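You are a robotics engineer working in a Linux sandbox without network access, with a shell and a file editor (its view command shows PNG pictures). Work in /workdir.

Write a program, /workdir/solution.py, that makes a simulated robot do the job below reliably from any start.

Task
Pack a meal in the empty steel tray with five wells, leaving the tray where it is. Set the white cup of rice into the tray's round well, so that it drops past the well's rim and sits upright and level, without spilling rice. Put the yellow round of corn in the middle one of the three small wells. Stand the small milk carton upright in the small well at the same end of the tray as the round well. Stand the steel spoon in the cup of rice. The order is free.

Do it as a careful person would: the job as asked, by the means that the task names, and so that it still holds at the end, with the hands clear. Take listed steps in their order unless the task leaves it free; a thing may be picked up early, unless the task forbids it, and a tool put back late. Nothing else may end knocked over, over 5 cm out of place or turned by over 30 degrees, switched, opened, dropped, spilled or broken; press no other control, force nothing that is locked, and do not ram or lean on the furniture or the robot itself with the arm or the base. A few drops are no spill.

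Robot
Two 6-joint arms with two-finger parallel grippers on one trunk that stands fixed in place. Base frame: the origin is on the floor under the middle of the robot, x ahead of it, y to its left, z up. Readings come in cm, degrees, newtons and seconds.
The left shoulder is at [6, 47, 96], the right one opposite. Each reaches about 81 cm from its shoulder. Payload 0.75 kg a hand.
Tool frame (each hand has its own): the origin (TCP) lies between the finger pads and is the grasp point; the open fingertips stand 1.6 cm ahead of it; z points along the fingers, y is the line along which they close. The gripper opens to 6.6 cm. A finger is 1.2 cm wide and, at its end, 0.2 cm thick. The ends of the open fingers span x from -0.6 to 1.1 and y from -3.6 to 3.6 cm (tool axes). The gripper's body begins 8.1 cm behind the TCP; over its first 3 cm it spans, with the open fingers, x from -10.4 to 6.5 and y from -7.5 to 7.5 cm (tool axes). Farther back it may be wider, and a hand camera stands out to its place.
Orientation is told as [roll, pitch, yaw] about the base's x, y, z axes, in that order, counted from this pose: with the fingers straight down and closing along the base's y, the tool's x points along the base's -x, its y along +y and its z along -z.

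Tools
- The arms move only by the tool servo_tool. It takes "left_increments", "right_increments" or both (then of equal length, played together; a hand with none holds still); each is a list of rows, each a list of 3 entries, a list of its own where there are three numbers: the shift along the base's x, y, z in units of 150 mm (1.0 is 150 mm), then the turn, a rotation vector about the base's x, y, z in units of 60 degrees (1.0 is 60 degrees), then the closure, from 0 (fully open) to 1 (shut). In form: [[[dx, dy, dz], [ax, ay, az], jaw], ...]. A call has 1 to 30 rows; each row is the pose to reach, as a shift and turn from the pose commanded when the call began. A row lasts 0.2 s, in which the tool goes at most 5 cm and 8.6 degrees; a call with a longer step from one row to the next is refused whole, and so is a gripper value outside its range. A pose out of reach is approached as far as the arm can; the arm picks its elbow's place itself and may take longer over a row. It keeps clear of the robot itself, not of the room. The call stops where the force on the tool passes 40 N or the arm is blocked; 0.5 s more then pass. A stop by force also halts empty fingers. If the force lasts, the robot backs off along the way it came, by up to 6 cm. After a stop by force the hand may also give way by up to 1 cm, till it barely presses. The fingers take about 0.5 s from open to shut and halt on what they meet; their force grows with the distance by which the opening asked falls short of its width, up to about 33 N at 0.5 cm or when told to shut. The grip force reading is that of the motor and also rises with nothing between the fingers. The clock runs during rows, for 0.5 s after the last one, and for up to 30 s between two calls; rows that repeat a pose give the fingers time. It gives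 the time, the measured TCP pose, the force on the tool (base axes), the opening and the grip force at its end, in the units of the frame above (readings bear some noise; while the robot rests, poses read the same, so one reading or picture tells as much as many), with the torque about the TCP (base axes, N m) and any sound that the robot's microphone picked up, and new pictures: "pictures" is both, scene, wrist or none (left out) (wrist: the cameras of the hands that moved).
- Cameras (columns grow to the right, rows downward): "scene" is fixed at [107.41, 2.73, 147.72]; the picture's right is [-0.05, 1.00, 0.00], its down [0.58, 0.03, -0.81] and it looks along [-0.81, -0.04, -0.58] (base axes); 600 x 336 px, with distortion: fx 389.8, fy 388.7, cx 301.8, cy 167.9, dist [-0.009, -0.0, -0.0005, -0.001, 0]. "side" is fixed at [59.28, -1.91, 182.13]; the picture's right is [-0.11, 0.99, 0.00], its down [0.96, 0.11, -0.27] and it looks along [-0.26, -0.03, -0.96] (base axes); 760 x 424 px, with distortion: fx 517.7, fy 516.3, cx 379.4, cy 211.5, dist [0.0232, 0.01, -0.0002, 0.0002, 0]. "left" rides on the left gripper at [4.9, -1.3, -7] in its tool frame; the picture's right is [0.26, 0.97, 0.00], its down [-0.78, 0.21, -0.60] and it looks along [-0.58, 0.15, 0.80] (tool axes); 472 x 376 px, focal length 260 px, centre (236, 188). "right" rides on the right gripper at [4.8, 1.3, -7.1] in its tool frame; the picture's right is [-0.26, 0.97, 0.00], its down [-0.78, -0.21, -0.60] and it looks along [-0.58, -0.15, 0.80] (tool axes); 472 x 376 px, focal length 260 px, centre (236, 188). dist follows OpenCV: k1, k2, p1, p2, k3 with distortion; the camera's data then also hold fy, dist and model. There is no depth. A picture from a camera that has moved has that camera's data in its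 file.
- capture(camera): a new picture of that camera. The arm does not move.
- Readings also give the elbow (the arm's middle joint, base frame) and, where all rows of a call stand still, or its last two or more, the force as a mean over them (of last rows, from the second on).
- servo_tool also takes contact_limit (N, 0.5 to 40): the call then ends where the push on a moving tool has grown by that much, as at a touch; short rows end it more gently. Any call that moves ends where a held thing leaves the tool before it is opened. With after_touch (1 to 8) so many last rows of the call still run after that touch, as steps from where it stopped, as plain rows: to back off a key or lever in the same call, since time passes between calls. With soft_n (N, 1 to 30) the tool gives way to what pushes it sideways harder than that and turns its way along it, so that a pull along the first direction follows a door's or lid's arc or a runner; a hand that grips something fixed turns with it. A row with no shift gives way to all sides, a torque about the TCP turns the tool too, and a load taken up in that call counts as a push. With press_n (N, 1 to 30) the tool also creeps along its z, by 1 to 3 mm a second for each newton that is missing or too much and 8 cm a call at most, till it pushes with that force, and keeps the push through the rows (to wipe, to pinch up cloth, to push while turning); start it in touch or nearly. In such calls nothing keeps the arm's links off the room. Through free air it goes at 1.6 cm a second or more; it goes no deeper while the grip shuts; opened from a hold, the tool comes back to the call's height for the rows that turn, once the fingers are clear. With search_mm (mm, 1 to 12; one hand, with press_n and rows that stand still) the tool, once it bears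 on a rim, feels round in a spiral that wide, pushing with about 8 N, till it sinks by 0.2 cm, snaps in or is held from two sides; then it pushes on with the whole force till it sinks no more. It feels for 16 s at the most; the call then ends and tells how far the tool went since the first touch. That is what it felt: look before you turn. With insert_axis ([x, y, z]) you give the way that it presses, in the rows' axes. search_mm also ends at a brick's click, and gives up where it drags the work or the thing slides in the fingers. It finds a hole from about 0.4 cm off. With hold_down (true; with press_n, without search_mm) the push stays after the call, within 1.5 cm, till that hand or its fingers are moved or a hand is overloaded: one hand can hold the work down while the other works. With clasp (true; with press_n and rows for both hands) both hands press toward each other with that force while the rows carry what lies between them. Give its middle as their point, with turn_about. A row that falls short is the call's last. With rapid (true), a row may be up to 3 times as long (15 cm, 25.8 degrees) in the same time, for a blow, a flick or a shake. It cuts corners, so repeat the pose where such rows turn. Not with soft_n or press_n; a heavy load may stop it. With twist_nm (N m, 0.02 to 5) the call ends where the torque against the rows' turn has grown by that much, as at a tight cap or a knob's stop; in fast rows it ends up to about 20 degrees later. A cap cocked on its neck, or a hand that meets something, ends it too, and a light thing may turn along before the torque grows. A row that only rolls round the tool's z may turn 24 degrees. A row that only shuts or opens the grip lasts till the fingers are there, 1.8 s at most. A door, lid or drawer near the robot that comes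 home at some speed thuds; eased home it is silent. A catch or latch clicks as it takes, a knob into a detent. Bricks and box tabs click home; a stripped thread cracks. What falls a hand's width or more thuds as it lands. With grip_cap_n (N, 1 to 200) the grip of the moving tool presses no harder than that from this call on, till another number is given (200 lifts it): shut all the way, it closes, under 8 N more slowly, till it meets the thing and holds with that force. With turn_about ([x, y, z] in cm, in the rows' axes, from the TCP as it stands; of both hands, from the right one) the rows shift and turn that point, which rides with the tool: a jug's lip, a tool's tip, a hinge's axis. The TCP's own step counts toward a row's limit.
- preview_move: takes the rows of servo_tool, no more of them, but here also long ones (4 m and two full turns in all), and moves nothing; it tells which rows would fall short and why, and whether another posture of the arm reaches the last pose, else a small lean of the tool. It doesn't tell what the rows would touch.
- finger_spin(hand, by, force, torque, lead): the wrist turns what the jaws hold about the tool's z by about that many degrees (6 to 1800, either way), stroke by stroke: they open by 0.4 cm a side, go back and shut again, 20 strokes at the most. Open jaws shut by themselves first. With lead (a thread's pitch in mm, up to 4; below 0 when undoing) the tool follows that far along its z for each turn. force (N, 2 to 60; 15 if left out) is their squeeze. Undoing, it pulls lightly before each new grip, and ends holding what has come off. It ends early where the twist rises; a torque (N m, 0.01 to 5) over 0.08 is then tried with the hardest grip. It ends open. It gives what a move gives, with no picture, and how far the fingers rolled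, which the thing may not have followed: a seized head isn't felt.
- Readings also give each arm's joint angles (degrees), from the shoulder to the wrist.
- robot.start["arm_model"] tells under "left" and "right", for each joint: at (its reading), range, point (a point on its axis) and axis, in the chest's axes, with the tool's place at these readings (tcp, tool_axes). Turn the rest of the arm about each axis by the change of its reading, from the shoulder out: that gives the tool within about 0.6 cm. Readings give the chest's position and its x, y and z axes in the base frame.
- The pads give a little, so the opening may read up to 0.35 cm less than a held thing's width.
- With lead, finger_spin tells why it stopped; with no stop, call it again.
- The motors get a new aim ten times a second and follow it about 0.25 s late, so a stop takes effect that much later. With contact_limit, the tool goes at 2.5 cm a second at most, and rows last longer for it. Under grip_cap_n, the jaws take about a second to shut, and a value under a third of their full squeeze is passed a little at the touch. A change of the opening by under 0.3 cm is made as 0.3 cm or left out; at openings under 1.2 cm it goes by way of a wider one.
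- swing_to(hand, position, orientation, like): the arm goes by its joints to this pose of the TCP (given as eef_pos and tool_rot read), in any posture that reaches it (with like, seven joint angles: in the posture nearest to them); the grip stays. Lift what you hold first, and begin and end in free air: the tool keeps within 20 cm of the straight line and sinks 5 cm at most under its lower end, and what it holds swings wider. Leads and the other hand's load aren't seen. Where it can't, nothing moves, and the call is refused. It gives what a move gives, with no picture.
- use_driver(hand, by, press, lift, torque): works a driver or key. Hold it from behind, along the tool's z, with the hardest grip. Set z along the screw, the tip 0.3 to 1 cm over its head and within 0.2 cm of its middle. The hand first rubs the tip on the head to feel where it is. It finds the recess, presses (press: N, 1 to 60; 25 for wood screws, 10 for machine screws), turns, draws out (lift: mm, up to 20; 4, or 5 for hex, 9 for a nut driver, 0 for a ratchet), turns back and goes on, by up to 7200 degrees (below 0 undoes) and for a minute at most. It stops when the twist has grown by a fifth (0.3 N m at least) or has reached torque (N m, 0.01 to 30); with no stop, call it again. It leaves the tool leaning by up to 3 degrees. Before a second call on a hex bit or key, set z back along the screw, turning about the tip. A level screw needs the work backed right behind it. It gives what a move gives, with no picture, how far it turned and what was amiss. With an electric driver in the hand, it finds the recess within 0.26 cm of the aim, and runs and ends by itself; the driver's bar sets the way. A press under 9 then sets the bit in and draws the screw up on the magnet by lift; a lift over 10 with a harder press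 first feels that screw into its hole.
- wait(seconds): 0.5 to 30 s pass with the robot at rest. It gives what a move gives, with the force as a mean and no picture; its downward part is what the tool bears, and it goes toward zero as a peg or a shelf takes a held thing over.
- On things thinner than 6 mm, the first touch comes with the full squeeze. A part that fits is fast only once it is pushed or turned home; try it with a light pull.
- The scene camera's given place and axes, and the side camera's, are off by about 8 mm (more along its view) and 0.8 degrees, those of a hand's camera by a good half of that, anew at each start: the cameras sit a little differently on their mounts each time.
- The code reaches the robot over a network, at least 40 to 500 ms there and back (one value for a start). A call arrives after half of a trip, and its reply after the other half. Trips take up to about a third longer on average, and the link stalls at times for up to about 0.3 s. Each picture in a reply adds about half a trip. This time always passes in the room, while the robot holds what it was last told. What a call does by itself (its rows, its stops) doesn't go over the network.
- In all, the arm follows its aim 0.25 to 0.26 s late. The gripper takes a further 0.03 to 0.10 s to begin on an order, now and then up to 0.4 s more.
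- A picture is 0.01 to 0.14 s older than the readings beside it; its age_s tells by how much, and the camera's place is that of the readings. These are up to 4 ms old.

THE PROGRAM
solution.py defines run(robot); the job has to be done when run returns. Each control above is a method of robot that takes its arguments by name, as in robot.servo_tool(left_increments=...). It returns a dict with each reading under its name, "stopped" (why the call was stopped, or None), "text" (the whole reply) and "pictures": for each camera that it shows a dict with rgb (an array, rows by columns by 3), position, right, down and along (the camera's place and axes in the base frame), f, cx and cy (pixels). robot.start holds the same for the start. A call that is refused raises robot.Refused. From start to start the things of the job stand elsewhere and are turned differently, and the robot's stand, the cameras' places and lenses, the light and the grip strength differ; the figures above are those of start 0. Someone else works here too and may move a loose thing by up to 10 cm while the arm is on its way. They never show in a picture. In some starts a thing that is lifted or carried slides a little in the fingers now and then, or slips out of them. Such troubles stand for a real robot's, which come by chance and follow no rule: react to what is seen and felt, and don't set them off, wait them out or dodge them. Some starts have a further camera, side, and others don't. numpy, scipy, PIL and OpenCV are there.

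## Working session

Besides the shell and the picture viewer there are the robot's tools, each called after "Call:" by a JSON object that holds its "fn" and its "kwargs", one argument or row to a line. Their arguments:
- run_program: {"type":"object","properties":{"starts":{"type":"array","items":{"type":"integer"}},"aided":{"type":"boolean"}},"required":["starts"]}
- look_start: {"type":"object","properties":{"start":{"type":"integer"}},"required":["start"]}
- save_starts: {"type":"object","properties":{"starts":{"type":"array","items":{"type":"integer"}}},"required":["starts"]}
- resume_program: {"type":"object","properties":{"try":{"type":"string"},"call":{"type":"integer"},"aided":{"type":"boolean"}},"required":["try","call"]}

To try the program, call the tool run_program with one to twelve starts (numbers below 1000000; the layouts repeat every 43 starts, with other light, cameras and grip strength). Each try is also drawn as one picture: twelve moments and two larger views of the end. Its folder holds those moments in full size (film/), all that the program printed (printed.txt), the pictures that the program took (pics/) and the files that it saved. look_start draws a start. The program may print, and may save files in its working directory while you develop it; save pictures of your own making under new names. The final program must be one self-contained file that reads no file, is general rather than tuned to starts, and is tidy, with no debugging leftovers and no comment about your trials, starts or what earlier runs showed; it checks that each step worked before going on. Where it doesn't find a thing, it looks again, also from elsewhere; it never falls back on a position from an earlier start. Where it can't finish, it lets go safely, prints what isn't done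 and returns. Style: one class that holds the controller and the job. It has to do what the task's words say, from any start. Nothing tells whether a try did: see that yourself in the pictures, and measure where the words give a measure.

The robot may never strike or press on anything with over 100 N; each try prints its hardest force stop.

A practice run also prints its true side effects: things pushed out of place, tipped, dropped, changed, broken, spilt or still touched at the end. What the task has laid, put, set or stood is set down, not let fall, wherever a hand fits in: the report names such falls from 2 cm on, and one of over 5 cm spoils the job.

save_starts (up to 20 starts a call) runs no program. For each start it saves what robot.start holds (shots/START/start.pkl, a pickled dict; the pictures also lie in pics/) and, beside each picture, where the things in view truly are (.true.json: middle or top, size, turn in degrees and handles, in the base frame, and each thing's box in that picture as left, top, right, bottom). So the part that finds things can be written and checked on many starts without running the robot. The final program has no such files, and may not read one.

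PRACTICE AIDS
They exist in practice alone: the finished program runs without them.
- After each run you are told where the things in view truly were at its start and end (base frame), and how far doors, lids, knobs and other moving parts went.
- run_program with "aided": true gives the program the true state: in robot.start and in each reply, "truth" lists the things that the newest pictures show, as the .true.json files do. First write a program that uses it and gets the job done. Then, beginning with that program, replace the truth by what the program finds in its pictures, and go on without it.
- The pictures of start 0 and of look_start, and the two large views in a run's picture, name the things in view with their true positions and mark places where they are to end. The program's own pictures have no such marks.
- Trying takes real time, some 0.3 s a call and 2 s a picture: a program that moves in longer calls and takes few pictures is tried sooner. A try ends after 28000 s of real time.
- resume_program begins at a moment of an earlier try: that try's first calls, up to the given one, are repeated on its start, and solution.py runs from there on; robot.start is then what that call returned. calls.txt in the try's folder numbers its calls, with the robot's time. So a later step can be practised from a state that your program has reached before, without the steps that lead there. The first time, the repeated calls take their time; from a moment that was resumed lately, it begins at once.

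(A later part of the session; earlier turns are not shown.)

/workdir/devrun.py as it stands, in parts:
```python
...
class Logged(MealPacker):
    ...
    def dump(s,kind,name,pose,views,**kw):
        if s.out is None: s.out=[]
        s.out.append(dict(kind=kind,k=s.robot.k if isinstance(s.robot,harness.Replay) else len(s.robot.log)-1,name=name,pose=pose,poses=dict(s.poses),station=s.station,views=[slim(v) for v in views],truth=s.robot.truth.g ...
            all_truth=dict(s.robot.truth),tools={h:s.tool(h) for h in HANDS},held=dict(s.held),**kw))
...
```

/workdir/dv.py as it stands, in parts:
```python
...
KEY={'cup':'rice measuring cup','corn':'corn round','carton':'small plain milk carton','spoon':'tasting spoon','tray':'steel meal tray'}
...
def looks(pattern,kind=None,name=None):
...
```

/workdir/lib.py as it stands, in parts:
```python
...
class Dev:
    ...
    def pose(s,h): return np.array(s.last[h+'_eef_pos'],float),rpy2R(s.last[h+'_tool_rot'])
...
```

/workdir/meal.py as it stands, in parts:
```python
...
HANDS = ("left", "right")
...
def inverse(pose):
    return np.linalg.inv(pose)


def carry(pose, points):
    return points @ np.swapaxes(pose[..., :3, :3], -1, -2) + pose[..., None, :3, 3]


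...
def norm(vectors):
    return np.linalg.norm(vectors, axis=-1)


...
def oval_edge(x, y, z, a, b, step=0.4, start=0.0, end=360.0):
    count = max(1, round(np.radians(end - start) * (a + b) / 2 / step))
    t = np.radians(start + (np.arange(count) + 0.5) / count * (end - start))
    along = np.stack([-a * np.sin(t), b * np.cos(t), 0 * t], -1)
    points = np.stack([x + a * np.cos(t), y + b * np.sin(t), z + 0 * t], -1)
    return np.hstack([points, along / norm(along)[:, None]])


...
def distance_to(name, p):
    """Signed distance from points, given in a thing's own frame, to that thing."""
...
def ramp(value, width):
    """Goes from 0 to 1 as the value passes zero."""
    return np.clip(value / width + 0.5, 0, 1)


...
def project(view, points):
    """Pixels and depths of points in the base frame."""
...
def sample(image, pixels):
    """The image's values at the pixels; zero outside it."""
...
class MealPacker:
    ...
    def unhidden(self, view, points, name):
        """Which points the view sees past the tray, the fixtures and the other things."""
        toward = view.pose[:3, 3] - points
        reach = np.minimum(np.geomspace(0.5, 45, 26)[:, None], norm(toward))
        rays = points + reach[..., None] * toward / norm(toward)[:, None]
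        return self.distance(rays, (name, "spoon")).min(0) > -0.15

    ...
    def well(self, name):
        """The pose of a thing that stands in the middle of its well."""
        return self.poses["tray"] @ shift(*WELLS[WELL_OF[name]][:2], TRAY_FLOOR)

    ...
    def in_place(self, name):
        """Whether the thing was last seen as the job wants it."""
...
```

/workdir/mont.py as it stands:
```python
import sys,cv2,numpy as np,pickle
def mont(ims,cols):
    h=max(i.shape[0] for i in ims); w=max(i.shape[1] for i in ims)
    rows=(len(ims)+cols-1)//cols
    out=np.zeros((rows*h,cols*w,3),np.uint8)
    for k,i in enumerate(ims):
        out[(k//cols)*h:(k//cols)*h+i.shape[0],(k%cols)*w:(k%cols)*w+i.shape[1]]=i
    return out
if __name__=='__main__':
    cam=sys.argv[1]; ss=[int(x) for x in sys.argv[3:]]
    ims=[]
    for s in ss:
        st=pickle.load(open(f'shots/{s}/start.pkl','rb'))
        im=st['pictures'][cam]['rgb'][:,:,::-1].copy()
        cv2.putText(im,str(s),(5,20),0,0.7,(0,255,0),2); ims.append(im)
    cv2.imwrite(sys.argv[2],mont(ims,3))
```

```bash
cd /workdir; ls runs | tail -20; cat runs/018_start28*/printed.txt | cut -c1-230; echo; cat runs/018_start30*/printed.txt | cut -c1-230; cat harness.py dv.py t37.py
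```

```text
016_start17
016_start18
016_start19
016_start20
016_start21
016_start22
017_start10
017_start18
017_start19
017_start23
017_start24
017_start25
017_start26
017_start27
018_start0
018_start28
018_start29
018_start30
018_start31
018_start32

"""development: records a run, and replays it"""
import pickle, sys, cv2, numpy as np, traceback, time
def pack(rep):
    d=dict(rep); d['pictures']={n:{**p,'rgb':cv2.imencode('.png',np.asarray(p['rgb']))[1]} for n,p in (rep.get('pictures') or {}).items()}; return d
def unpack(rep):
    d=dict(rep); d['pictures']={n:{**p,'rgb':cv2.imdecode(p['rgb'],1)} for n,p in rep['pictures'].items()}; return d
class Recorder:
    def __init__(s,robot,drop=()):
        s.r=robot; s.start=dict(robot.start); s.Refused=robot.Refused
        s.start['pictures']={n:p for n,p in s.start['pictures'].items() if n not in drop}
        s.log=[('start',{},pack(s.start))]; s.truth={}; s.note(s.start)
    def note(s,rep):
        for t in rep.get('truth') or []: s.truth[t['name']]=t
    def __getattr__(s,name):
        def call(**kw):
            rep=getattr(s.r,name)(**kw); s.log.append((name,kw,pack(rep))); s.note(rep); return rep
        return call
    def save(s): pickle.dump(s.log,open('log.pkl','wb'))
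class End(BaseException): pass
class Replay:
    class Refused(Exception): pass
    def __init__(s,path,drop=()):
        s.log=pickle.load(open(path+'/log.pkl','rb')); s.start=unpack(s.log[0][2]); s.k=0; s.truth={}; s.note(s.start)
        s.start['pictures']={n:p for n,p in s.start['pictures'].items() if n not in drop}
    note=Recorder.note
    def next(s,name,**kw):
        s.k+=1
        if s.k>=len(s.log) or s.log[s.k][0]!=name or kw.get('camera')!=s.log[s.k][1].get('camera'): raise End(s.k)
        rep=unpack(s.log[s.k][2]); s.note(rep); return rep
    def __getattr__(s,name): return lambda **kw: s.next(name,**kw)
def record(robot,job,drop=()):
    r=Recorder(robot,drop); out=sys.stdout; sys.stdout=open('out.txt','w')
    try: job(r)
    except Exception: traceback.print_exc(file=sys.stdout); print('CRASH',traceback.format_exc()[-300:],file=out)
    finally: r.save(); sys.stdout.close(); sys.stdout=out
"""development helpers"""
from meal import *
import meal, pickle, glob, json, os, time
from mont import mont
np.set_printoptions(precision=2,suppress=True,linewidth=170)
KEY={'cup':'rice measuring cup','corn':'corn round','carton':'small plain milk carton','spoon':'tasting spoon','tray':'steel meal tray'}
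def shot(s):
    st=pickle.load(open(f'/workdir/shots/{s}/start.pkl','rb')); d={}
    for f in glob.glob(f'/workdir/shots/{s}/pics/*.true.json'):
        for t in json.load(open(f))['things']: d[t['name']]=t
    return st,d
def true_pose(d,name):
    if name=='tray':
        if KEY['tray'] in d: t=d[KEY['tray']]; return standing(*t['centre'][:2],t['yaw'])
        t=d['left meal tray middle small well']; return standing(*t['top'][:2],t['yaw'])@shift(5.4)
    t=d[KEY[name]]; return standing(*t['centre'][:2],t['yaw'],COUNTER if name=='spoon' else t['foot_top_z'][0])
def offset(d): return np.round((np.array(d['counter cloth']['centre'][:2])-(39.4,31.8))/5)*5
def canvas(v,sc=1): return cv2.resize((v.rgb[:,:,::-1]*255).astype(np.uint8),None,fx=sc,fy=sc,interpolation=cv2.INTER_CUBIC)
def dots(im,v,P,sc=1,col=(0,255,0),r=0):
    q,z=project(v,P)
    for u,w in ((q+0.5)*sc-0.5)[z>1]:
        if abs(u)<5000 and abs(w)<5000: cv2.circle(im,(int(round(u)),int(round(w))),r,col,-1)
    return im
def wire(lo,hi):
    c=block(*zip(lo,hi)); return np.vstack([line_edge(a,b,0.3)[:,:3] for i,a in enumerate(c) for b in c[:i] if (a!=b).sum()==1])
def fixed_view(st,d,n):
    v=make_view(n,st['pictures'][n]); T=true_pose(d,'tray'); C=np.diag([1.5,1.5,1,.5,.5,.8])**2
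    S=scatter(C,1500); k=edge_support(v,stepped(T,S),TRAY_EDGES[::2],0.3)[0].sum(1).argmax()
    x,_=fit_edges([(v,TRAY_EDGES)],T,C,(.3,.2,.1),S[k]); v.pose=T@inverse(stepped(T,x))@v.pose; return v
import harness
def replay(run,drop=()):
    r=harness.Replay(run,drop); m=MealPacker(r); return r,m,m.survey()
def srun(run): return int(run.split('start')[1])
def err(name,T,m_tray,d):
    t=m_tray@inverse(true_pose(d,'tray'))@true_pose(d,name); e=step_between(t,T); a=wrap(yaw_of(T)-yaw_of(t))
    a={'carton':(a+90)%180-90,'spoon':a}.get(name,0); return norm(e[:2]),a
def looks(pattern,kind=None,name=None):
    for f in sorted(glob.glob('/tmp/looks/'+pattern+'.pkl')+glob.glob('/workdir/runs/'+pattern+'/looks.pkl')):
        for L in pickle.load(open(f,'rb')):
            if (kind and L['kind']!=kind) or (name and L['name']!=name): continue
            views=[]
            for d in L['views']:
                rgb=cv2.imdecode(d['rgb'],1); P=d['pose']
                v=make_view(d['name'],dict(rgb=rgb,position=P[:3,3],right=P[:3,0],down=P[:3,1],along=P[:3,2],f=d['focal'][0],fy=d['focal'][1],cx=d['centre'][0],cy=d['centre'][1],dist=d['lens']))
                v.free=np.unpackbits(d['free'])[:rgb.shape[0]*rgb.shape[1]].reshape(rgb.shape[:2]).astype(np.float32); views.append(v)
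            m=MealPacker.__new__(MealPacker); m.poses=L['poses']; m.station=L['station']; m.held=L['held']; m.last_seen={}; m.tool=L['tools'].get; m.tries=dict.fromkeys(THINGS,1)
            yield Record(run=f.replace('/looks.pkl','.pkl').split('/')[-1][:-4],m=m,**{**L,'views':views})
def overlay(L,pose,sc=1,crop=None):
    ims=[]
    for v,edge in L.m.sights(L.name,pose,L.views):
        z=sc if v.name in HANDS else 3
        im=canvas(v,z); s,f=edge_support(v,pose,edge,0.1); P=carry(pose,edge[:,:3])
        dots(im,v,P[s>0.4],z,(0,255,0),1); dots(im,v,P[(s<=0.4)&(f>0.5)],z,(0,0,255),1)
        c=(project(v,P)[0].mean(0)*z).astype(int); h=170; im=np.pad(im,((h,h),(h,h),(0,0))); c=np.clip(c,0,(im.shape[1]-2*h,im.shape[0]-2*h))
        im=im[c[1]:c[1]+2*h,c[0]:c[0]+2*h].copy(); cv2.putText(im,f'{L.run[4:]} {L.k} {L.kind} {v.name}',(3,12),0,0.45,(0,255,255),1); ims.append(im)
    return ims
from dv import *
import sys
ims=[]
for a in sys.argv[1:]:
    run,k,kind=(a.split(':')+['load'])[:3]
    for L in looks(run,kind):
        if L.k==int(k):
            for v in L.views:
                z=1.5 if v.name in HANDS else 4
                im=canvas(v,z); im=(255*(im/255)**0.7).astype(np.uint8)
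                for pose,col in ((getattr(L,'prior',L.pose),(255,128,0)),(L.pose,(0,255,0))):
                    e=own_edges(L.name,carry(inverse(pose),v.pose[None,:3,3])[0]); P=carry(pose,e[:,:3]); f=sample(v.free,project(v,P)[0])>0.5
                    dots(im,v,P[f],z,col,1); dots(im,v,P[~f],z,col,0)
                c=(project(v,P)[0].mean(0)*z).astype(int); h=230; im=np.pad(im,((h,h),(h,h),(0,0))); c=np.clip(c,0,(im.shape[1]-2*h,im.shape[0]-2*h))
                im=im[c[1]:c[1]+2*h,c[0]:c[0]+2*h].copy(); cv2.putText(im,f'{L.run[4:]} {L.k} {v.name}',(3,12),0,0.45,(0,255,255),1); ims.append(im)
cv2.imwrite('v/a.png',mont(ims,3))
```

```bash
cd /workdir; cat runs/018_start28*/out.txt | cut -c1-200 | grep -v rival; echo; cat runs/018_start30*/out.txt | cut -c1-200 | grep -v rival; cat rep.py calls.py cap.py
```

```text
[27 t61] believe corn [53.67 18.05 86.84] y1 t0 TRUE d[0.07 0.25 0.04] y-175 t0 0.66
[27 t61] believe cup [ 58.6  -21.62  88.57] y-0 t0 TRUE d[0.1  0.18 0.07] y-5 t0 0.74
[27 t61] believe carton [43.37 16.09 89.73] y162 t0 TRUE d[0.07 0.29 0.03] y162 t0 0.61
[27 t61] believe spoon [37.94 -9.88 85.36] y-83 t0 TRUE d[0.14 0.22 0.16] y-83 t3 0.49
[27 t61] plan corn left m1.00 pick[53.61 18.27 88.93] t40 put[62.06  6.28 90.39] t40 e1.2 
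[29 t79] believe corn [53.82 17.76 86.83] y1 t0 TRUE d[ 0.22 -0.04  0.03] y-175 t0 0.62
[33 t84] believe corn [53.91 17.9  86.75] y1 t0 TRUE d[ 0.31  0.1  -0.05] y-175 t0 0.62
[36 t90] at grip corn [-0.06 -0.09 -0.05  0.07  0.1   0.18]
[37 t92] shut corn 4.74 5.30
[40 t95] load corn [53.94 17.74 93.52] y1 t2 TRUE d[0.24 0.04 0.12] y-176 t2 0.58 [-0.09 -0.07 -0.   -0.04  0.36  0.02] 4.74
[42 t99] tray anew tray [62.22  0.9  87.3 ] y-91 t0 TRUE d[ 0.22  0.4  -0.  ] y-90 t0 [-0.01  0.25  0.    0.    0.   -0.62]
[43 t99] load corn [61.75  6.79 94.8 ] y29 t1 TRUE d[0.25 0.09 0.1 ] y-148 t1 0.58 [ 0.08  0.02  0.01 -0.15  0.09  0.13] 4.74
[43 t99] put plan corn left m1.00 pick[61.78  6.89 96.92] t40 put[62.32  6.14 90.42] t41 e1.2 
[47 t106] at put corn [-0.08 -0.01  0.04  0.22  0.16 -0.03] 5.00
[53 t117] believe corn [62.15  5.86 87.15] y29 t0 TRUE d[0.25 0.06 0.05] y-148 t0 0.63
[53 t117] plan cup right m1.00 pick[ 57.98 -26.12  91.72] t25 put[53.02 -8.54 91.94] t25 e0 
[56 t129] believe cup [ 58.65 -21.91  88.91] y-0 t0 TRUE d[ 0.15 -0.11  0.41] y-5 t0 0.69
[59 t134] believe cup [ 58.69 -21.97  88.85] y-0 t0 TRUE d[ 0.19 -0.17  0.35] y-5 t0 0.64
[63 t140] at grip cup [ 0.03 -0.11  0.03  0.04 -0.28 -0.29]
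[64 t142] shut cup 1.54 20.10
[67 t144] load cup [ 58.84 -22.35  93.64] y-1 t8 TRUE d[ 0.14 -0.15  0.34] y-9 t8 0.66 [-0.69  0.62  1.51 -5.27 -2.64 -1.64] 1.34
[68 t149] stop right stopped in row 14 (right hand): the held thing left the tool; the commanded pose is now th [  43.4   36.2   48.5  -13.8   73.2 -138.8]
Setback: the right arm stopped in row 14 (right hand): the held thing left the tool.
[77 t167] believe cup [53.44 -3.91 89.02] y0 t1 TRUE d[ 0.14 -0.11  0.12] y-20 t0 0.73
[77 t167] plan carton left m1.00 pick[43.62 16.81 93.28] t45 put[53.16  6.85 93.6 ] t45 e0 
[81 t181] believe carton [43.48 15.75 89.52] y162 t0 TRUE d[ 0.18 -0.05 -0.18] y162 t0 0.61
[84 t185] believe carton [43.5  15.78 89.51] y162 t0 TRUE d[ 0.2  -0.02 -0.19] y162 t0 0.63
[87 t191] at grip carton [-0.    0.    0.03 -0.15 -0.15  0.09]
[88 t194] shut carton 3.87 4.30
[91 t196] load carton [43.3  15.54 96.32] y162 t4 TRUE d[ 0.1  -0.26 -0.38] y162 t2 0.62 [0.33 0.1  0.41 0.07 3.24 0.32] 3.87
[94 t200] load carton [53.38  6.62 96.51] y-174 t1 TRUE d[ 0.28 -0.28 -0.29] y-173 t4 0.52 [-0.15 -0.04  0.09 -0.1  -0.16  0.25] 3.87
[94 t200] put plan carton left m1.00 pick[ 53.35   7.25 100.21] t41 put[53.13  6.89 93.73] t42 e0 
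[98 t210] at put carton [ 0.08 -0.33 -0.31 -0.76  0.1   0.18] 7.20
[104 t218] believe corn [62.15  5.85 87.34] y29 t0 TRUE d[0.15 0.05 0.24] y-148 t0 0.61
[104 t218] believe cup [53.44 -3.5  89.24] y-0 t1 TRUE d[0.14 0.3  0.34] y-20 t0 0.65
[104 t218] believe carton [53.14  6.44 89.91] y-174 t0 TRUE d[ 0.24  0.04 -0.19] y-174 t0 0.49
[104 t218] plan spoon left m1.00 pick[37.46 -5.81 86.36] t30 put[47.48 -2.44 96.85] t80 e0.0 
[106 t222] believe spoon [38.06 -9.98 85.28] y-82 t0 TRUE d[0.26 0.12 0.08] y-83 t3 0.48
[110 t230] believe spoon [38.05 -9.88 85.16] y-82 t0 TRUE d[ 0.25  0.22 -0.04] y-83 t3 0.46
[115 t243] at grip spoon [ 0.13 -0.18  0.34 -0.81 -0.53 -0.11]
[116 t244] shut spoon 0.96 19.80
[119 t247] load spoon [37.73 -9.55 90.54] y-81 t2 TRUE d[ 0.13  0.35 -0.06] y-81 t1 0.54 [-0.01  0.1  -0.15 -0.05  1.95 -1.32] 0.96
[123 t259] load spoon [ 49.51  -2.15 101.58] y-9 t114 TRUE d[0.01 0.05 0.28] y-9 t114 0.54 [-0.37 -0.05 -0.17 -0.02 -2.59  1.23] 0.93
[123 t259] put plan spoon left m1.00 pick[ 47.06  -1.7  104.15] t82 put[47.51 -2.43 96.07] t79 e0.0 
[129 t270] at put spoon [ 0.23 -0.22 -0.11  0.1  -0.41 -0.52] 7.40
[135 t281] believe corn [62.14  5.87 87.41] y29 t0 TRUE d[0.14 0.07 0.31] y-148 t0 0.60
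[135 t281] believe cup [53.48 -3.5  89.25] y-1 t1 TRUE d[0.18 0.3  0.35] y-20 t0 0.65
[135 t281] believe carton [53.21  6.43 89.82] y-175 t0 TRUE d[ 0.31  0.03 -0.28] y-174 t0 0.47
[135 t281] believe spoon [49.9  -1.61 93.42] y-36 t114 TRUE d[0.5  1.29 0.32] y-11 t116 0.52
The meal is packed.
cpu 41 t 287.5

[27 t64] believe corn [35.12 27.8  86.8 ] y-2 t0 TRUE d[ 0.52  0.1  -0.  ] y-29 t0 0.66
[27 t64] believe cup [ 43.96 -19.03  88.6 ] y0 t0 TRUE d[ 0.06 -0.13  0.1 ] y-156 t0 0.61
[27 t64] believe carton [32.47 18.91 89.73] y158 t0 TRUE d[0.37 0.11 0.03] y159 t0 0.62
[27 t64] believe spoon [32.58  2.8  85.34] y-94 t0 TRUE d[0.28 0.2  0.14] y-93 t3 0.53
[27 t64] plan corn left m1.00 pick[35.12 27.82 88.92] t25 put[53.99  3.91 89.82] t25 e0.6 
[29 t80] believe corn [35.17 27.83 86.72] y-2 t0 TRUE d[ 0.57  0.13 -0.08] y-29 t0 0.59
[32 t84] believe corn [35.1  27.82 86.67] y-2 t0 TRUE d[ 0.5   0.12 -0.13] y-29 t0 0.59
[35 t89] at grip corn [ 0.06  0.08  0.11 -0.07 -0.   -0.15]
[36 t92] shut corn 4.77 6.10
[39 t94] load corn [35.13 27.86 94.66] y-1 t2 TRUE d[ 0.53  0.16 -0.04] y-28 t2 0.57 [-0.02  0.16 -0.14 -0.19  0.12  0.07] 4.77
[42 t100] load corn [53.13  4.52 94.99] y38 t1 TRUE d[ 0.43 -0.18 -0.01] y15 t1 0.57 [ 0.09 -0.09  0.1   0.1  -0.53 -0.05] 4.70
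[42 t100] put plan corn left m1.00 pick[53.13  4.47 97.05] t25 put[53.98  3.78 89.76] t24 e0.6 
[49 t111] at put corn [-0.11  0.   -0.13  0.33  0.3   0.01] -2.60
[55 t123] believe corn [53.69  3.96 87.1 ] y53 t0 TRUE d[ 0.29 -0.14 -0.  ] y30 t0 0.63
[55 t123] plan cup right m0.76 pick[ 44.29 -23.53  91.96] t0 put[ 39.83 -19.5   91.85] t0 e0 RELAY
[59 t139] believe cup [ 43.98 -19.    89.09] y-0 t0 TRUE d[ 0.08 -0.1   0.59] y-156 t0 0.64
[62 t143] believe cup [ 44.05 -18.98  89.16] y-0 t0 TRUE d[ 0.15 -0.08  0.66] y-156 t0 0.55
[68 t152] at grip cup [-0.11 -0.09 -0.2  -0.06  0.17 -0.26]
[69 t154] shut cup 1.59 22.00
[70 t157] stop right stopped in row 10 (right hand): the held thing left the tool; the commanded pose is now th [32.2 19.9 75.7 -1.3 86.7 33.5]
Setback: the right arm stopped in row 10 (right hand): the held thing left the tool.
[80 t178] believe cup [62.78 13.42 88.5 ] y0 t0 TRUE d[18.68 41.02  0.  ] y-152 t0 0.46
[80 t178] plan carton left m1.00 pick[31.74 19.2  93.21] t50 put[62.52  5.36 93.53] t50 e0 
[84 t188] believe carton [32.63 18.68 89.56] y159 t0 TRUE d[ 0.53 -0.12 -0.14] y159 t0 0.61
[88 t194] believe carton [32.57 18.67 89.57] y158 t0 TRUE d[ 0.47 -0.13 -0.13] y159 t0 0.59
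[93 t202] at grip carton [ 0.02 -0.02 -0.02  0.24  0.06 -0.08]
[94 t205] shut carton 3.07 6.50
[97 t208] load carton [32.55 18.92 97.79] y159 t5 TRUE d[0.25 0.22 0.09] y160 t2 0.48 [-0.16 -0.15 -0.67  0.57 -2.98  1.36] 3.07
[100 t215] load carton [63.4   4.74 96.03] y154 t1 TRUE d[ 0.4  -0.16 -0.17] y155 t2 0.42 [ 0.07  0.21  0.98 -0.32  4.71 -0.48] 3.07
[100 t215] put plan carton left m1.00 pick[62.85  5.11 99.84] t49 put[62.61  5.41 93.87] t48 e0 
[107 t228] at put carton [-0.1  -0.21 -0.14 -0.31 -0.4  -0.5 ] 4.40
[113 t236] believe corn [53.68  3.91 87.12] y53 t0 TRUE d[ 0.28 -0.19  0.02] y30 t0 0.65
[113 t236] doubt cup [61.59 14.5  88.22] y0 t0 TRUE d[17.49 42.1  -0.28] y-152 t0 0.25
[113 t236] believe carton [62.96  4.66 89.95] y158 t0 TRUE d[ 0.36 -0.34 -0.15] y158 t0 0.60
[120 t254] believe cup [ 43.59 -28.31  88.51] y-0 t0 TRUE d[-0.51 -0.71  0.01] y-152 t0 0.40
[120 t254] plan cup right m0.76 pick[ 43.26 -32.8   91.86] t0 put[ 39.17 -19.5   91.85] t0 e0 RELAY
[124 t272] believe cup [ 44.46 -27.84  89.26] y-0 t0 TRUE d[ 0.36 -0.24  0.76] y-152 t0 0.60
[127 t276] believe cup [ 44.56 -27.89  89.2 ] y-0 t0 TRUE d[ 0.46 -0.29  0.7 ] y-152 t0 0.62
[130 t281] at grip cup [-0.03 -0.02 -0.06  0.02  0.06 -0.21]
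[131 t283] shut cup 1.63 23.00
[132 t286] stop right stopped in row 10 (right hand): the held thing left the tool; the commanded pose is now th [  21.7   11.6   87.9   -1.4   82.7 -157. ]
Setback: the right arm stopped in row 10 (right hand): the held thing left the tool.
[141 t304] believe cup [ 45.07 -36.3   88.64] y-0 t0 TRUE d[-0.13 -0.3   0.14] y-140 t0 0.45
[141 t304] plan cup right m0.76 pick[ 49.57 -35.97  91.99] t0 put[ 44.   -14.67  91.85] t0 e0 RELAY
[143 t314] believe cup [ 45.28 -36.4   89.03] y-0 t0 TRUE d[ 0.08 -0.4   0.53] y-140 t0 0.53
[146 t319] believe cup [ 45.44 -36.28  89.02] y-0 t0 TRUE d[ 0.24 -0.28  0.52] y-140 t0 0.59
[150 t325] at grip cup [ 0.02  0.02  0.08  0.    0.14 -0.26]
[151 t327] shut cup 1.59 22.90
[154 t330] load cup [ 45.01 -36.71  95.86] y2 t3 TRUE d[ 0.01 -0.31  0.66] y-137 t2 0.52 [ 0.44  0.05  0.24  0.75  0.58 -1.86] 1.48
[157 t334] load cup [ 39.66 -15.04  95.66] y-1 t1 TRUE d[ 0.06 -0.04  0.46] y-139 t4 0.52 [-0.33  0.05  0.19 -0.59 -1.4   0.84] 1.48
[157 t334] put plan cup right m1.00 pick[ 44.33 -14.63  99.25] t1 put[ 44.13 -14.52  92.14] t1 e0 RELAY
[166 t349] at put cup [ 0.05  0.1   0.5   0.44 -0.38  0.23] 7.10
[172 t360] believe corn [53.86  4.07 87.16] y53 t0 TRUE d[ 0.46 -0.03  0.06] y30 t0 0.69
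[172 t360] believe cup [ 39.81 -14.94  89.01] y0 t0 TRUE d[ 0.31 -0.04  0.51] y-137 t0 0.52
[172 t360] believe carton [63.18  4.81 90.01] y156 t0 TRUE d[ 0.58 -0.19 -0.09] y158 t0 0.44
[172 t360] plan cup left m0.76 pick[ 35.42 -15.9   92.41] t40 put[56.82 14.66 92.19] t40 e0 
[175 t372] believe cup [ 39.75 -14.5   88.84] y0 t0 TRUE d[0.25 0.4  0.34] y-137 t0 0.75
[179 t377] believe cup [ 39.8  -14.62  88.74] y1 t0 TRUE d[0.3  0.28 0.24] y-137 t0 0.68
[182 t382] at grip cup [-0.1   0.01  0.02  0.05  0.05  0.35]
[183 t384] shut cup 1.59 22.80
[186 t386] load cup [ 38.93 -13.93  94.2 ] y0 t3 TRUE d[ 0.03 -0.13  0.  ] y-134 t1 0.54 [-0.2  -0.5   0.36  2.24 -2.05 -0.92] 1.59
[190 t394] load cup [61.5  15.15 94.09] y7 t3 TRUE d[ 0.4   0.25 -0.41] y-128 t2 0.51 [ 0.51  0.38  0.53 -0.26  0.64 -0.91] 1.52
[190 t394] put plan cup left m1.00 pick[57.05 13.63 98.34] t37 put[56.65 13.53 92.85] t38 e0 
[198 t408] at put cup [ 0.03 -0.03 -0.24 -0.11 -0.13  0.06] 5.80
[204 t419] believe corn [53.79  4.06 87.09] y53 t0 TRUE d[ 0.29  0.06 -0.01] y29 t0 0.63
[204 t419] believe cup [61.33 14.77 88.92] y8 t0 TRUE d[0.33 0.07 0.02] y-128 t0 0.53
[204 t419] believe carton [63.09  4.7  89.9 ] y156 t0 TRUE d[ 0.39 -0.1  -0.2 ] y158 t0 0.51
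[204 t419] plan spoon left m1.00 pick[32.87  6.54 86.52] t15 put[65.83 14.77 97.07] t55 e0.0 
[206 t424] believe spoon [32.6   2.78 85.26] y-94 t0 TRUE d[0.3  0.18 0.06] y-93 t3 0.45
[210 t431] believe spoon [32.61  2.91 85.18] y-94 t0 TRUE d[ 0.31  0.31 -0.02] y-93 t3 0.48
[214 t443] at grip spoon [-0.   -0.04  0.3  -0.28  0.11 -0.12]
[215 t445] shut spoon 0.96 22.70
[218 t448] load spoon [32.42  3.05 92.35] y-94 t2 TRUE d[0.32 0.15 0.45] y-94 t2 0.54 [ 0.28 -0.12 -0.59 -0.05  3.74  0.17] 0.96
[222 t458] load spoon [ 66.35  14.56 100.9 ] y-177 t79 TRUE d[0.35 0.06 0.1 ] y-177 t77 0.43 [-0.42  0.01  0.75  0.02 -9.14  0.13] 0.93
[222 t458] put plan spoon left m1.00 pick[ 65.76  14.62 104.87] t58 put[65.69 14.75 97.15] t49 e0.0 
[228 t470] at put spoon [-0.19  0.2  -0.65 -0.02 -0.47  0.49] 5.80
[234 t480] believe corn [53.87  3.92 87.24] y53 t0 TRUE d[ 0.37 -0.08  0.14] y29 t0 0.62
[234 t480] believe cup [61.41 14.71 89.12] y8 t0 TRUE d[ 0.41 -0.09  0.22] y-128 t0 0.50
[234 t480] believe carton [63.21  4.55 90.05] y156 t0 TRUE d[ 0.51 -0.25 -0.05] y158 t0 0.51
[234 t480] believe spoon [65.57 14.47 92.79] y-178 t119 TRUE d[ 0.17 -0.23 -0.11] y180 t60 0.51
The meal is packed.
cpu 66 t 486.5
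"""rep.py runs... : what was unusual in these runs, and the true end state"""
from dv import *
import sys,re
def endstate(log):
    T={}
    for n,kw,r in log:
        for t in r.get('truth') or []: T[t['name']]=t
    if not T: return ''
    s=''
    for n,w in (('corn','middle small well'),('cup','round well'),('carton','corner well')):
        t=T[KEY[n]]; w=T['left meal tray '+w]; s+=f"{n[:4]} {norm(np.subtract(t['centre'][:2],w['top'][:2])):.1f} z{t['centre'][2]} t{t['tilt']}|"
    t=T[KEY['spoon']]; s+=f"spoon r{norm(np.subtract(t['centre'][:2],T[KEY['cup']]['centre'][:2])):.1f} z{t['centre'][2]} t{t['tilt']}"
    return s
for run in sorted(sys.argv[1:],key=srun):
    log=pickle.load(open(run+'/log.pkl','rb')); L=open(run+'/out.txt').read().split('\n')
    lik=[float(l.split()[-1]) for l in L if ' believe ' in l]
    print('==',run[5:],endstate(log),'minlik',min(lik or [0]),L[-3][:40] if len(L)>2 else '',L[-2])
    for l in L[:-3]:
        if re.search('Setback|doubt| stop |Trace|Error|  File',l): print('  ',l[:200])
        elif ' at put ' in l or ' at grip ' in l:
            v=np.array(re.search(r'\[([^\]]*)\]',l[l.index(']')+1:])[1].split(),float)
            if norm(v[:3])>0.9: print('  ',l[:120])
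        elif ' load ' in l:
            v=np.array(re.findall(r'\[([^\]]*)\]',l)[-1].split(),float)
            if norm(v[:3])>1.3 or norm(v[3:])>10: print('  ',l[:170])
import sys,pickle,numpy as np
np.set_printoptions(precision=2,suppress=True,linewidth=200)
log=pickle.load(open(sys.argv[1]+'/log.pkl','rb')); a,b=int(sys.argv[2]),int(sys.argv[3])
for k in range(a,min(b+1,len(log))):
    n,kw,r=log[k]
    if n=='capture':
        tr={t['name'][:8]:(t.get('centre'),t.get('yaw'),t.get('tilt')) for t in r.get('truth') or [] if len(sys.argv)>4 and sys.argv[4] in t['name'] and 'centre' in t}
        print(k,'capture',kw['camera'],tr); continue
    hs=[h for h in('left','right') if f'{h}_increments' in kw]
    for h in hs:
        rows=kw[f'{h}_increments']; e=rows[-1]
        print(k,h[0],len(rows),'cmd',np.array(e[0])*15,np.array(e[1])*60,round(e[2],2),'->',np.array(r[h+'_eef_pos']),np.array(r[h+'_tool_rot']),'F',np.array(r[h+'_force']),'w',r[h+'_grip_width'],r[h+'_grasp_force'],r['stopped'] or '',{k:v for k,v in r.items() if 'sound' in k} or '')
"""cap.py run out cols scale calls... : montage of the pictures of these calls"""
import sys,pickle,cv2
from mont import mont
log=pickle.load(open(sys.argv[1]+'/log.pkl','rb')); out,cols,sc=sys.argv[2],int(sys.argv[3]),float(sys.argv[4]); ims=[]
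for a in sys.argv[5:]:
    ks=range(int(a.split('-')[0]),int(a.split('-')[-1])+1)
    for k in ks:
        for n,p in log[k][2]['pictures'].items():
            im=cv2.imdecode(p['rgb'],1)[:,:,::-1].copy()
            if sc!=1: im=cv2.resize(im,None,fx=sc,fy=sc,interpolation=cv2.INTER_CUBIC if sc>1 else cv2.INTER_AREA)
            cv2.putText(im,f'{k} {n}',(5,15),0,0.5,(0,255,0),1); ims.append(im)
cv2.imwrite(out,mont(ims,cols))
```

```bash
cd /workdir; python cap.py runs/018_start30 v/a.png 3 1 73-80 111-113; python calls.py runs/018_start30 68 80 rice; ls /tmp/looks | wc -l; ls /tmp/looks | tr '\n' ' '; cat t34.py
```

```text
68 r 2 cmd [ 0.1  -0.02  0.18] [-0.03  0.03  0.07] 0.3 -> [ 44.04 -23.49  91.87] [-1.1 -0.7 -1.2] F [-8.4 -4.3 -0.9] w 4.59 0.0  
69 r 3 cmd [0. 0. 0.] [0. 0. 0.] 1.0 -> [ 44.08 -23.53  91.87] [-1.1 -0.7 -1.2] F [-4.3 -2.1  1.3] w 1.59 22.0  
70 r 10 cmd [0. 0. 9.] [0. 0. 0.] 1.0 -> [ 44.19 -23.44  99.29] [-2.3  1.2 -1.2] F [0.9 0.7 1.1] w 0.0 21.2 stopped in row 10 (right hand): the held thing left the tool; the commanded pose is now the measured one 
71 r 3 cmd [0. 0. 0.] [0. 0. 0.] 0.76 -> [ 44.2  -23.44  99.29] [-2.3  1.2 -1.2] F [ 0.7 -0.4  1.2] w 1.59 0.1  
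72 r 6 cmd [0.   0.   3.24] [0. 0. 0.] 0.76 -> [ 44.17 -23.44 102.06] [-2.6  1.6 -1.3] F [-9.8 -5.8 -8.7] w 1.59 0.0  
73 r 3 cmd [0. 0. 0.] [0. 0. 0.] 0.0 -> [ 44.17 -23.44 102.45] [-2.6  1.6 -1.3] F [-11.7  -6.7  -7.9] w 6.59 0.0  
74 r 11 cmd [-17.02  -9.58  10.95] [ 1.32 -0.71 49.48] 0.0 -> [ 27.42 -32.88 113.88] [-0.4  0.4 48. ] F [9.2 6.5 9.8] w 6.59 0.0  
75 capture scene {'rice mea': ([44.1, -27.6, 88.5], -152.0, 0)}
76 r 23 cmd [17.21 12.41 -5.27] [-19.3   -6.03 129.26] 0.0 -> [ 44.45 -20.6  108.68] [  1.5  14.5 178.8] F [3.5 2.1 6.3] w 6.59 0.0  
77 capture right {'rice mea': ([44.1, -27.6, 88.5], -152.0, 0)}
78 r 25 cmd [-10.49   5.33  -1.55] [  36.2   -14.63 -153.94] 0.0 -> [ 34.21 -14.91 106.15] [-14.2  -7.4  20. ] F [11.2 14.8  6.3] w 6.59 0.1  
79 r 3 cmd [-0.28  0.15 -1.23] [ 0.71 -0.93 -4.65] 0.0 -> [ 33.83 -14.91 104.89] [-14.4  -8.3  15.3] F [12.3 15.5  6.2] w 6.59 0.1  
80 capture right {'rice mea': ([44.1, -27.6, 88.5], -152.0, 0)}
24
015_start10.pkl 015_start11.pkl 015_start12.pkl 015_start13.pkl 015_start14.pkl 015_start15.pkl 015_start3.pkl 015_start6.pkl 016_start10.pkl 016_start16.pkl 016_start17.pkl 016_start18.pkl 016_start19.pkl 016_start20.pkl 016_start21.pkl 016_start22.pkl 017_start10.pkl 017_start18.pkl 017_start19.pkl 017_start23.pkl 017_start24.pkl 017_start25.pkl 017_start26.pkl 017_start27.pkl from dv import *
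import sys,collections
# adjust with the thing believed elsewhere: what is accepted?
meal.COLOURS_ALL=dict(COLOURS)
rng=np.random.default_rng(1)
R=collections.defaultdict(list)
for L in looks('*','adjust','carton'):
    if L.run in('016_start10','016_start19') and L.k>150: continue
    m=L.m; v=L.views
    def both(g):
        meal.COLOURS.pop('carton',None); p,l0=m.fit_thing('carton',g,v,CLOSE_UP); meal.COLOURS['carton']='blue'; return p,l0,m.likeness('carton',p,v)
    p,a,b=both(L.pose); o=f'{L.run} {L.k} true {a:.2f} {b:.2f} |'
    F=[]
    for i in range(10):
        an=rng.uniform(0,6.28); d=rng.uniform(3,10); g=stepped(L.pose,(d*np.cos(an),d*np.sin(an),0,0,0,rng.uniform(-30,30)))
        q,a,b=both(g)
        if norm(q[:3,3]-p[:3,3])>0.8: F.append((a,b,norm(q[:3,3]-p[:3,3])))
    F=np.array(F); print(o,'false max',F[F[:,0].argmax()],F[F[:,1].argmax()])
```

View /workdir/v/a.png

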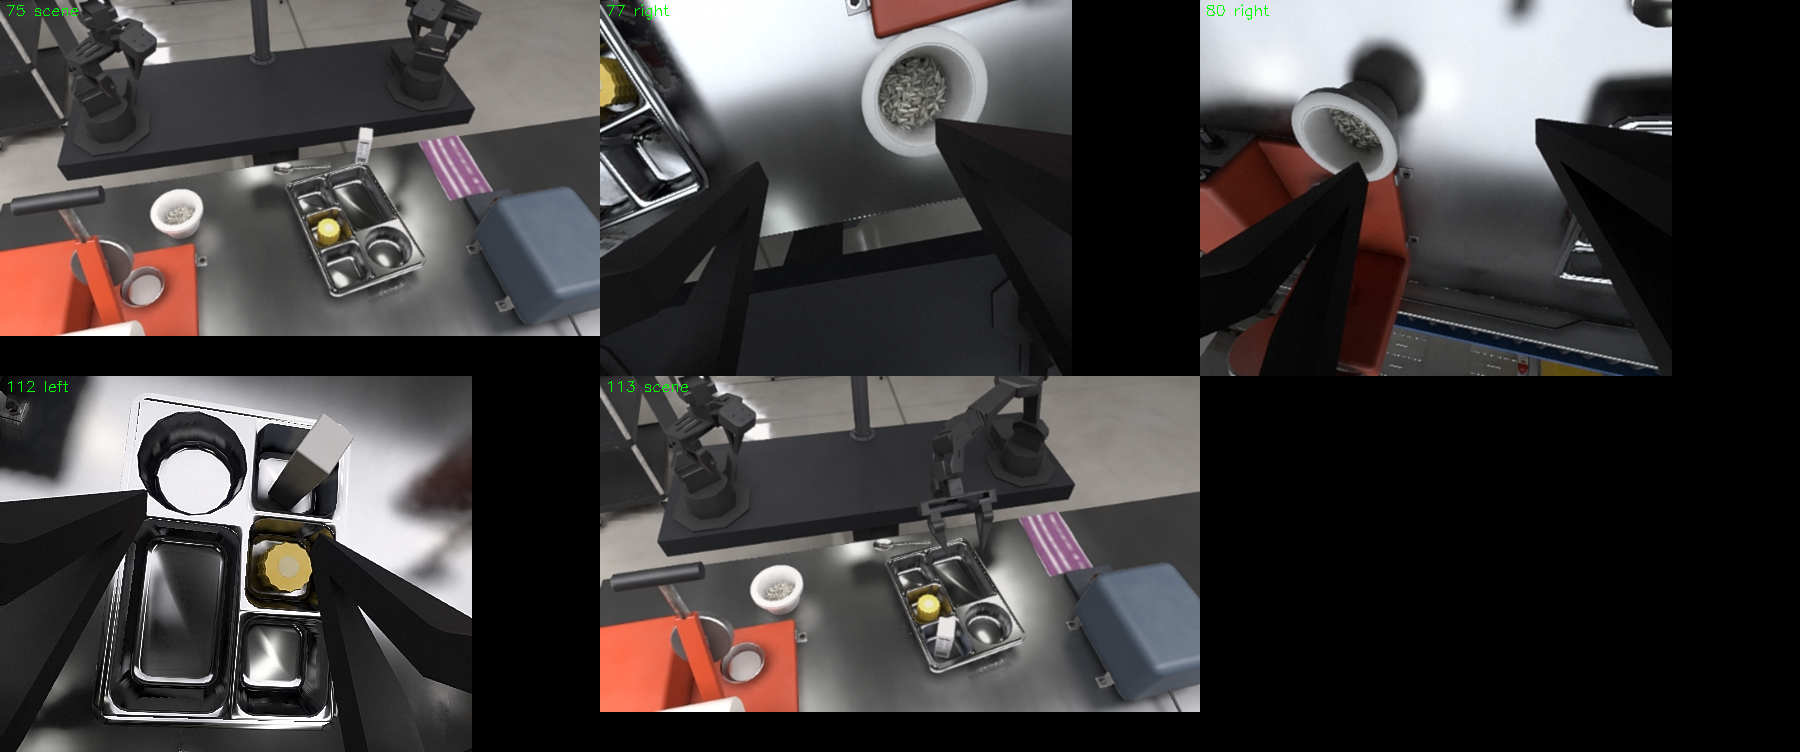

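```bash
cd /workdir; cat > t40.py <<'E'
from dv import *
import collections
P=np.vstack([oval_edge(0,0,z,r,r,1.0)[:,:3] for z,r in ((7,4.7),(5.8,3.85))])
def vals(m,pose,v):
    eye=carry(inverse(pose),v.pose[None,:3,3])[0]; t=eye-P
    ok=np.min([distance_to('cup',P+d*t/norm(t)[:,None]) for d in (0.6,1,1.5,2,3)],0)>0.1
    pts=carry(pose,P[ok]); px=project(v,pts)[0]; w=sample(v.free,px)*m.unhidden(v,pts,'cup')>0.5
    return sample(v.rgb,px)[w]
R=collections.defaultdict(list)
for L in looks('*'):
    m=L.m
    for v in L.views:
        k='hand' if v.name in HANDS else v.name
        if L.name=='cup' and L.truth and norm(L.pose[:2,3]-L.truth['centre'][:2])<1.5:
            x=vals(m,L.pose,v)
            if len(x)>15: R['true',k].append((*np.percentile(x.max(1),(15,50)),np.median(1-x.min(1)/(x.max(1)+1e-3)),(x.max(1)>0.4).mean(),(x.max(1)>0.5).mean()))
        t=L.all_truth.get(KEY['cup'])
        if t and L.kind in('settled','search') and norm(m.well('cup')[:2,3]-t['centre'][:2])>12:
            x=vals(m,m.well('cup'),v)
            if len(x)>15: R['empty',k].append((*np.percentile(x.max(1),(15,50)),np.median(1-x.min(1)/(x.max(1)+1e-3)),(x.max(1)>0.4).mean(),(x.max(1)>0.5).mean()))
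for k in sorted(R):
    x=np.array(R[k]); print(k,len(x)); print(np.percentile(x,(0,2,10,50,90,98,100),axis=0).T)
E
time python t40.py
```

```text
Traceback (most recent call last):
  File "/workdir/t40.py", line 17, in <module>
    t=L.all_truth.get(KEY['cup'])
      ^^^^^^^^^^^
AttributeError: 'types.SimpleNamespace' object has no attribute 'all_truth'

real	0m0.873s
user	0m0.941s
sys	0m0.105s
```

```bash
cd /workdir; python - <<'E'
s=open('t40.py').read()
s=s.replace("t=L.all_truth.get(KEY['cup'])","t='cup' in m.poses and not m.in_place('cup') and dict(centre=m.poses['cup'][:3,3])")
open('t40.py','w').write(s)
E
time python t40.py
```

```text
('empty', 'hand') 504
[[0.04 0.06 0.08 0.13 0.2  0.23 0.29]
 [0.09 0.14 0.19 0.31 0.67 0.94 1.  ]
 [0.   0.02 0.02 0.06 0.15 0.24 0.53]
 [0.07 0.07 0.12 0.41 0.63 0.74 0.79]
 [0.05 0.07 0.1  0.35 0.57 0.67 0.76]]
('empty', 'scene') 118
[[0.14 0.15 0.16 0.21 0.28 0.33 0.35]
 [0.21 0.22 0.24 0.32 0.4  0.63 0.64]
 [0.02 0.02 0.03 0.06 0.1  0.15 0.17]
 [0.09 0.12 0.16 0.28 0.48 0.55 0.6 ]
 [0.02 0.06 0.09 0.17 0.36 0.52 0.55]]
('empty', 'side') 89
[[0.06 0.08 0.09 0.13 0.17 0.18 0.18]
 [0.14 0.14 0.15 0.32 0.61 0.62 0.65]
 [0.01 0.02 0.03 0.05 0.11 0.14 0.16]
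 [0.   0.02 0.05 0.44 0.55 0.58 0.58]
 [0.   0.   0.02 0.41 0.53 0.54 0.56]]
('true', 'hand') 331
[[0.05 0.32 0.38 0.47 0.62 0.67 0.75]
 [0.06 0.49 0.59 0.72 0.87 0.95 1.  ]
 [0.01 0.01 0.02 0.06 0.14 0.23 0.24]
 [0.   0.69 0.8  0.92 1.   1.   1.  ]
 [0.   0.48 0.64 0.81 0.95 1.   1.  ]]
('true', 'scene') 182
[[0.23 0.39 0.61 0.86 0.98 1.   1.  ]
 [0.46 0.76 0.84 0.96 1.   1.   1.  ]
 [0.   0.   0.   0.02 0.08 0.13 0.19]
 [0.58 0.86 1.   1.   1.   1.   1.  ]
 [0.45 0.81 0.93 1.   1.   1.   1.  ]]
('true', 'side') 118
[[0.27 0.3  0.35 0.44 0.6  0.84 0.88]
 [0.55 0.58 0.65 0.73 0.84 0.97 0.98]
 [0.01 0.01 0.02 0.04 0.1  0.12 0.13]
 [0.62 0.67 0.76 0.88 1.   1.   1.  ]
 [0.53 0.55 0.62 0.76 0.91 1.   1.  ]]
real	2m7.475s
user	2m5.955s
sys	0m3.331s
```

```bash
cd /workdir; cat > t41.py <<'E'
from dv import *
P=np.vstack([oval_edge(0,0,z,r,r,1.0)[:,:3] for z,r in ((7,4.7),(5.8,3.85))])
def vals(m,pose,v):
    eye=carry(inverse(pose),v.pose[None,:3,3])[0]; t=eye-P
    ok=distance_to('cup',P+t/norm(t)[:,None])>0.25
    pts=carry(pose,P[ok]); px=project(v,pts)[0]; w=sample(v.free,px)*m.unhidden(v,pts,'cup')>0.5
    return sample(v.rgb,px)[w]
R=[]
for L in looks('*'):
    m=L.m
    if L.name=='cup' and L.truth and norm(L.pose[:2,3]-L.truth['centre'][:2])<1.5:
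        R.append(('true',L.kind,L.run,L.k,[vals(m,L.pose,v) for v in L.views]))
    if L.kind=='settled' and 'cup' in m.poses and not m.in_place('cup'):
        R.append(('empty',L.kind,L.run,L.k,[vals(m,m.well('cup'),v) for v in L.views]))
pickle.dump(R,open('/tmp/white.pkl','wb'))
E
python t41.py; cat > t42.py <<'E'
from dv import *
R=pickle.load(open('/tmp/white.pkl','rb'))
for th in (0.25,0.3,0.35,0.4):
  for key in (('true','adjust'),('true','load'),('true','settled'),('true','search'),('empty','settled')):
    S=[]
    for a,kind,run,k,V in R:
        if (a,kind)==key:
            x=np.vstack(V)
            if len(x)>10: S.append(((ramp(x.max(1)-th,0.1)*ramp(0.35-(1-x.min(1)/(x.max(1)+1e-3)),0.1)).mean(),run,k))
    S.sort(); print(th,key,len(S),np.percentile([s[0] for s in S],(0,2,10,50,90,100)),S[0][1:])
E
python t42.py
```

```text
0.25 ('true', 'adjust') 82 [0.99 1.   1.   1.   1.   1.  ] ('018_start32', 98)
0.25 ('true', 'load') 62 [0.91 0.95 0.98 1.   1.   1.  ] ('015_start3', 75)
0.25 ('true', 'settled') 90 [0.94 0.96 0.99 1.   1.   1.  ] ('015_start13', 157)
0.25 ('true', 'search') 38 [0.93 0.94 0.97 1.   1.   1.  ] ('017_start26', 28)
0.25 ('empty', 'settled') 48 [0.26 0.26 0.45 0.64 0.8  0.97] ('017_start19', 58)
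0.3 ('true', 'adjust') 82 [0.95 0.97 0.98 1.   1.   1.  ] ('017_start24', 66)
0.3 ('true', 'load') 62 [0.83 0.9  0.94 1.   1.   1.  ] ('015_start3', 75)
0.3 ('true', 'settled') 90 [0.93 0.93 0.96 1.   1.   1.  ] ('015_start13', 157)
0.3 ('true', 'search') 38 [0.92 0.94 0.95 0.98 1.   1.  ] ('017_start26', 28)
0.3 ('empty', 'settled') 48 [0.19 0.21 0.35 0.52 0.71 0.91] ('017_start19', 58)
0.35 ('true', 'adjust') 82 [0.86 0.89 0.92 0.99 1.   1.  ] ('017_start24', 66)
0.35 ('true', 'load') 62 [0.79 0.84 0.89 0.98 1.   1.  ] ('015_start3', 75)
0.35 ('true', 'settled') 90 [0.89 0.9  0.94 0.98 1.   1.  ] ('015_start6', 189)
0.35 ('true', 'search') 38 [0.89 0.9  0.92 0.95 0.99 1.  ] ('016_start20', 81)
0.35 ('empty', 'settled') 48 [0.17 0.18 0.25 0.43 0.62 0.76] ('017_start19', 58)
0.4 ('true', 'adjust') 82 [0.78 0.8  0.84 0.96 1.   1.  ] ('017_start24', 66)
0.4 ('true', 'load') 62 [0.77 0.8  0.84 0.95 0.99 1.  ] ('015_start3', 75)
0.4 ('true', 'settled') 90 [0.83 0.86 0.9  0.95 0.99 1.  ] ('015_start6', 189)
0.4 ('true', 'search') 38 [0.83 0.85 0.87 0.92 0.98 1.  ] ('016_start20', 81)
0.4 ('empty', 'settled') 48 [0.12 0.14 0.17 0.38 0.52 0.59] ('017_start27', 61)
```

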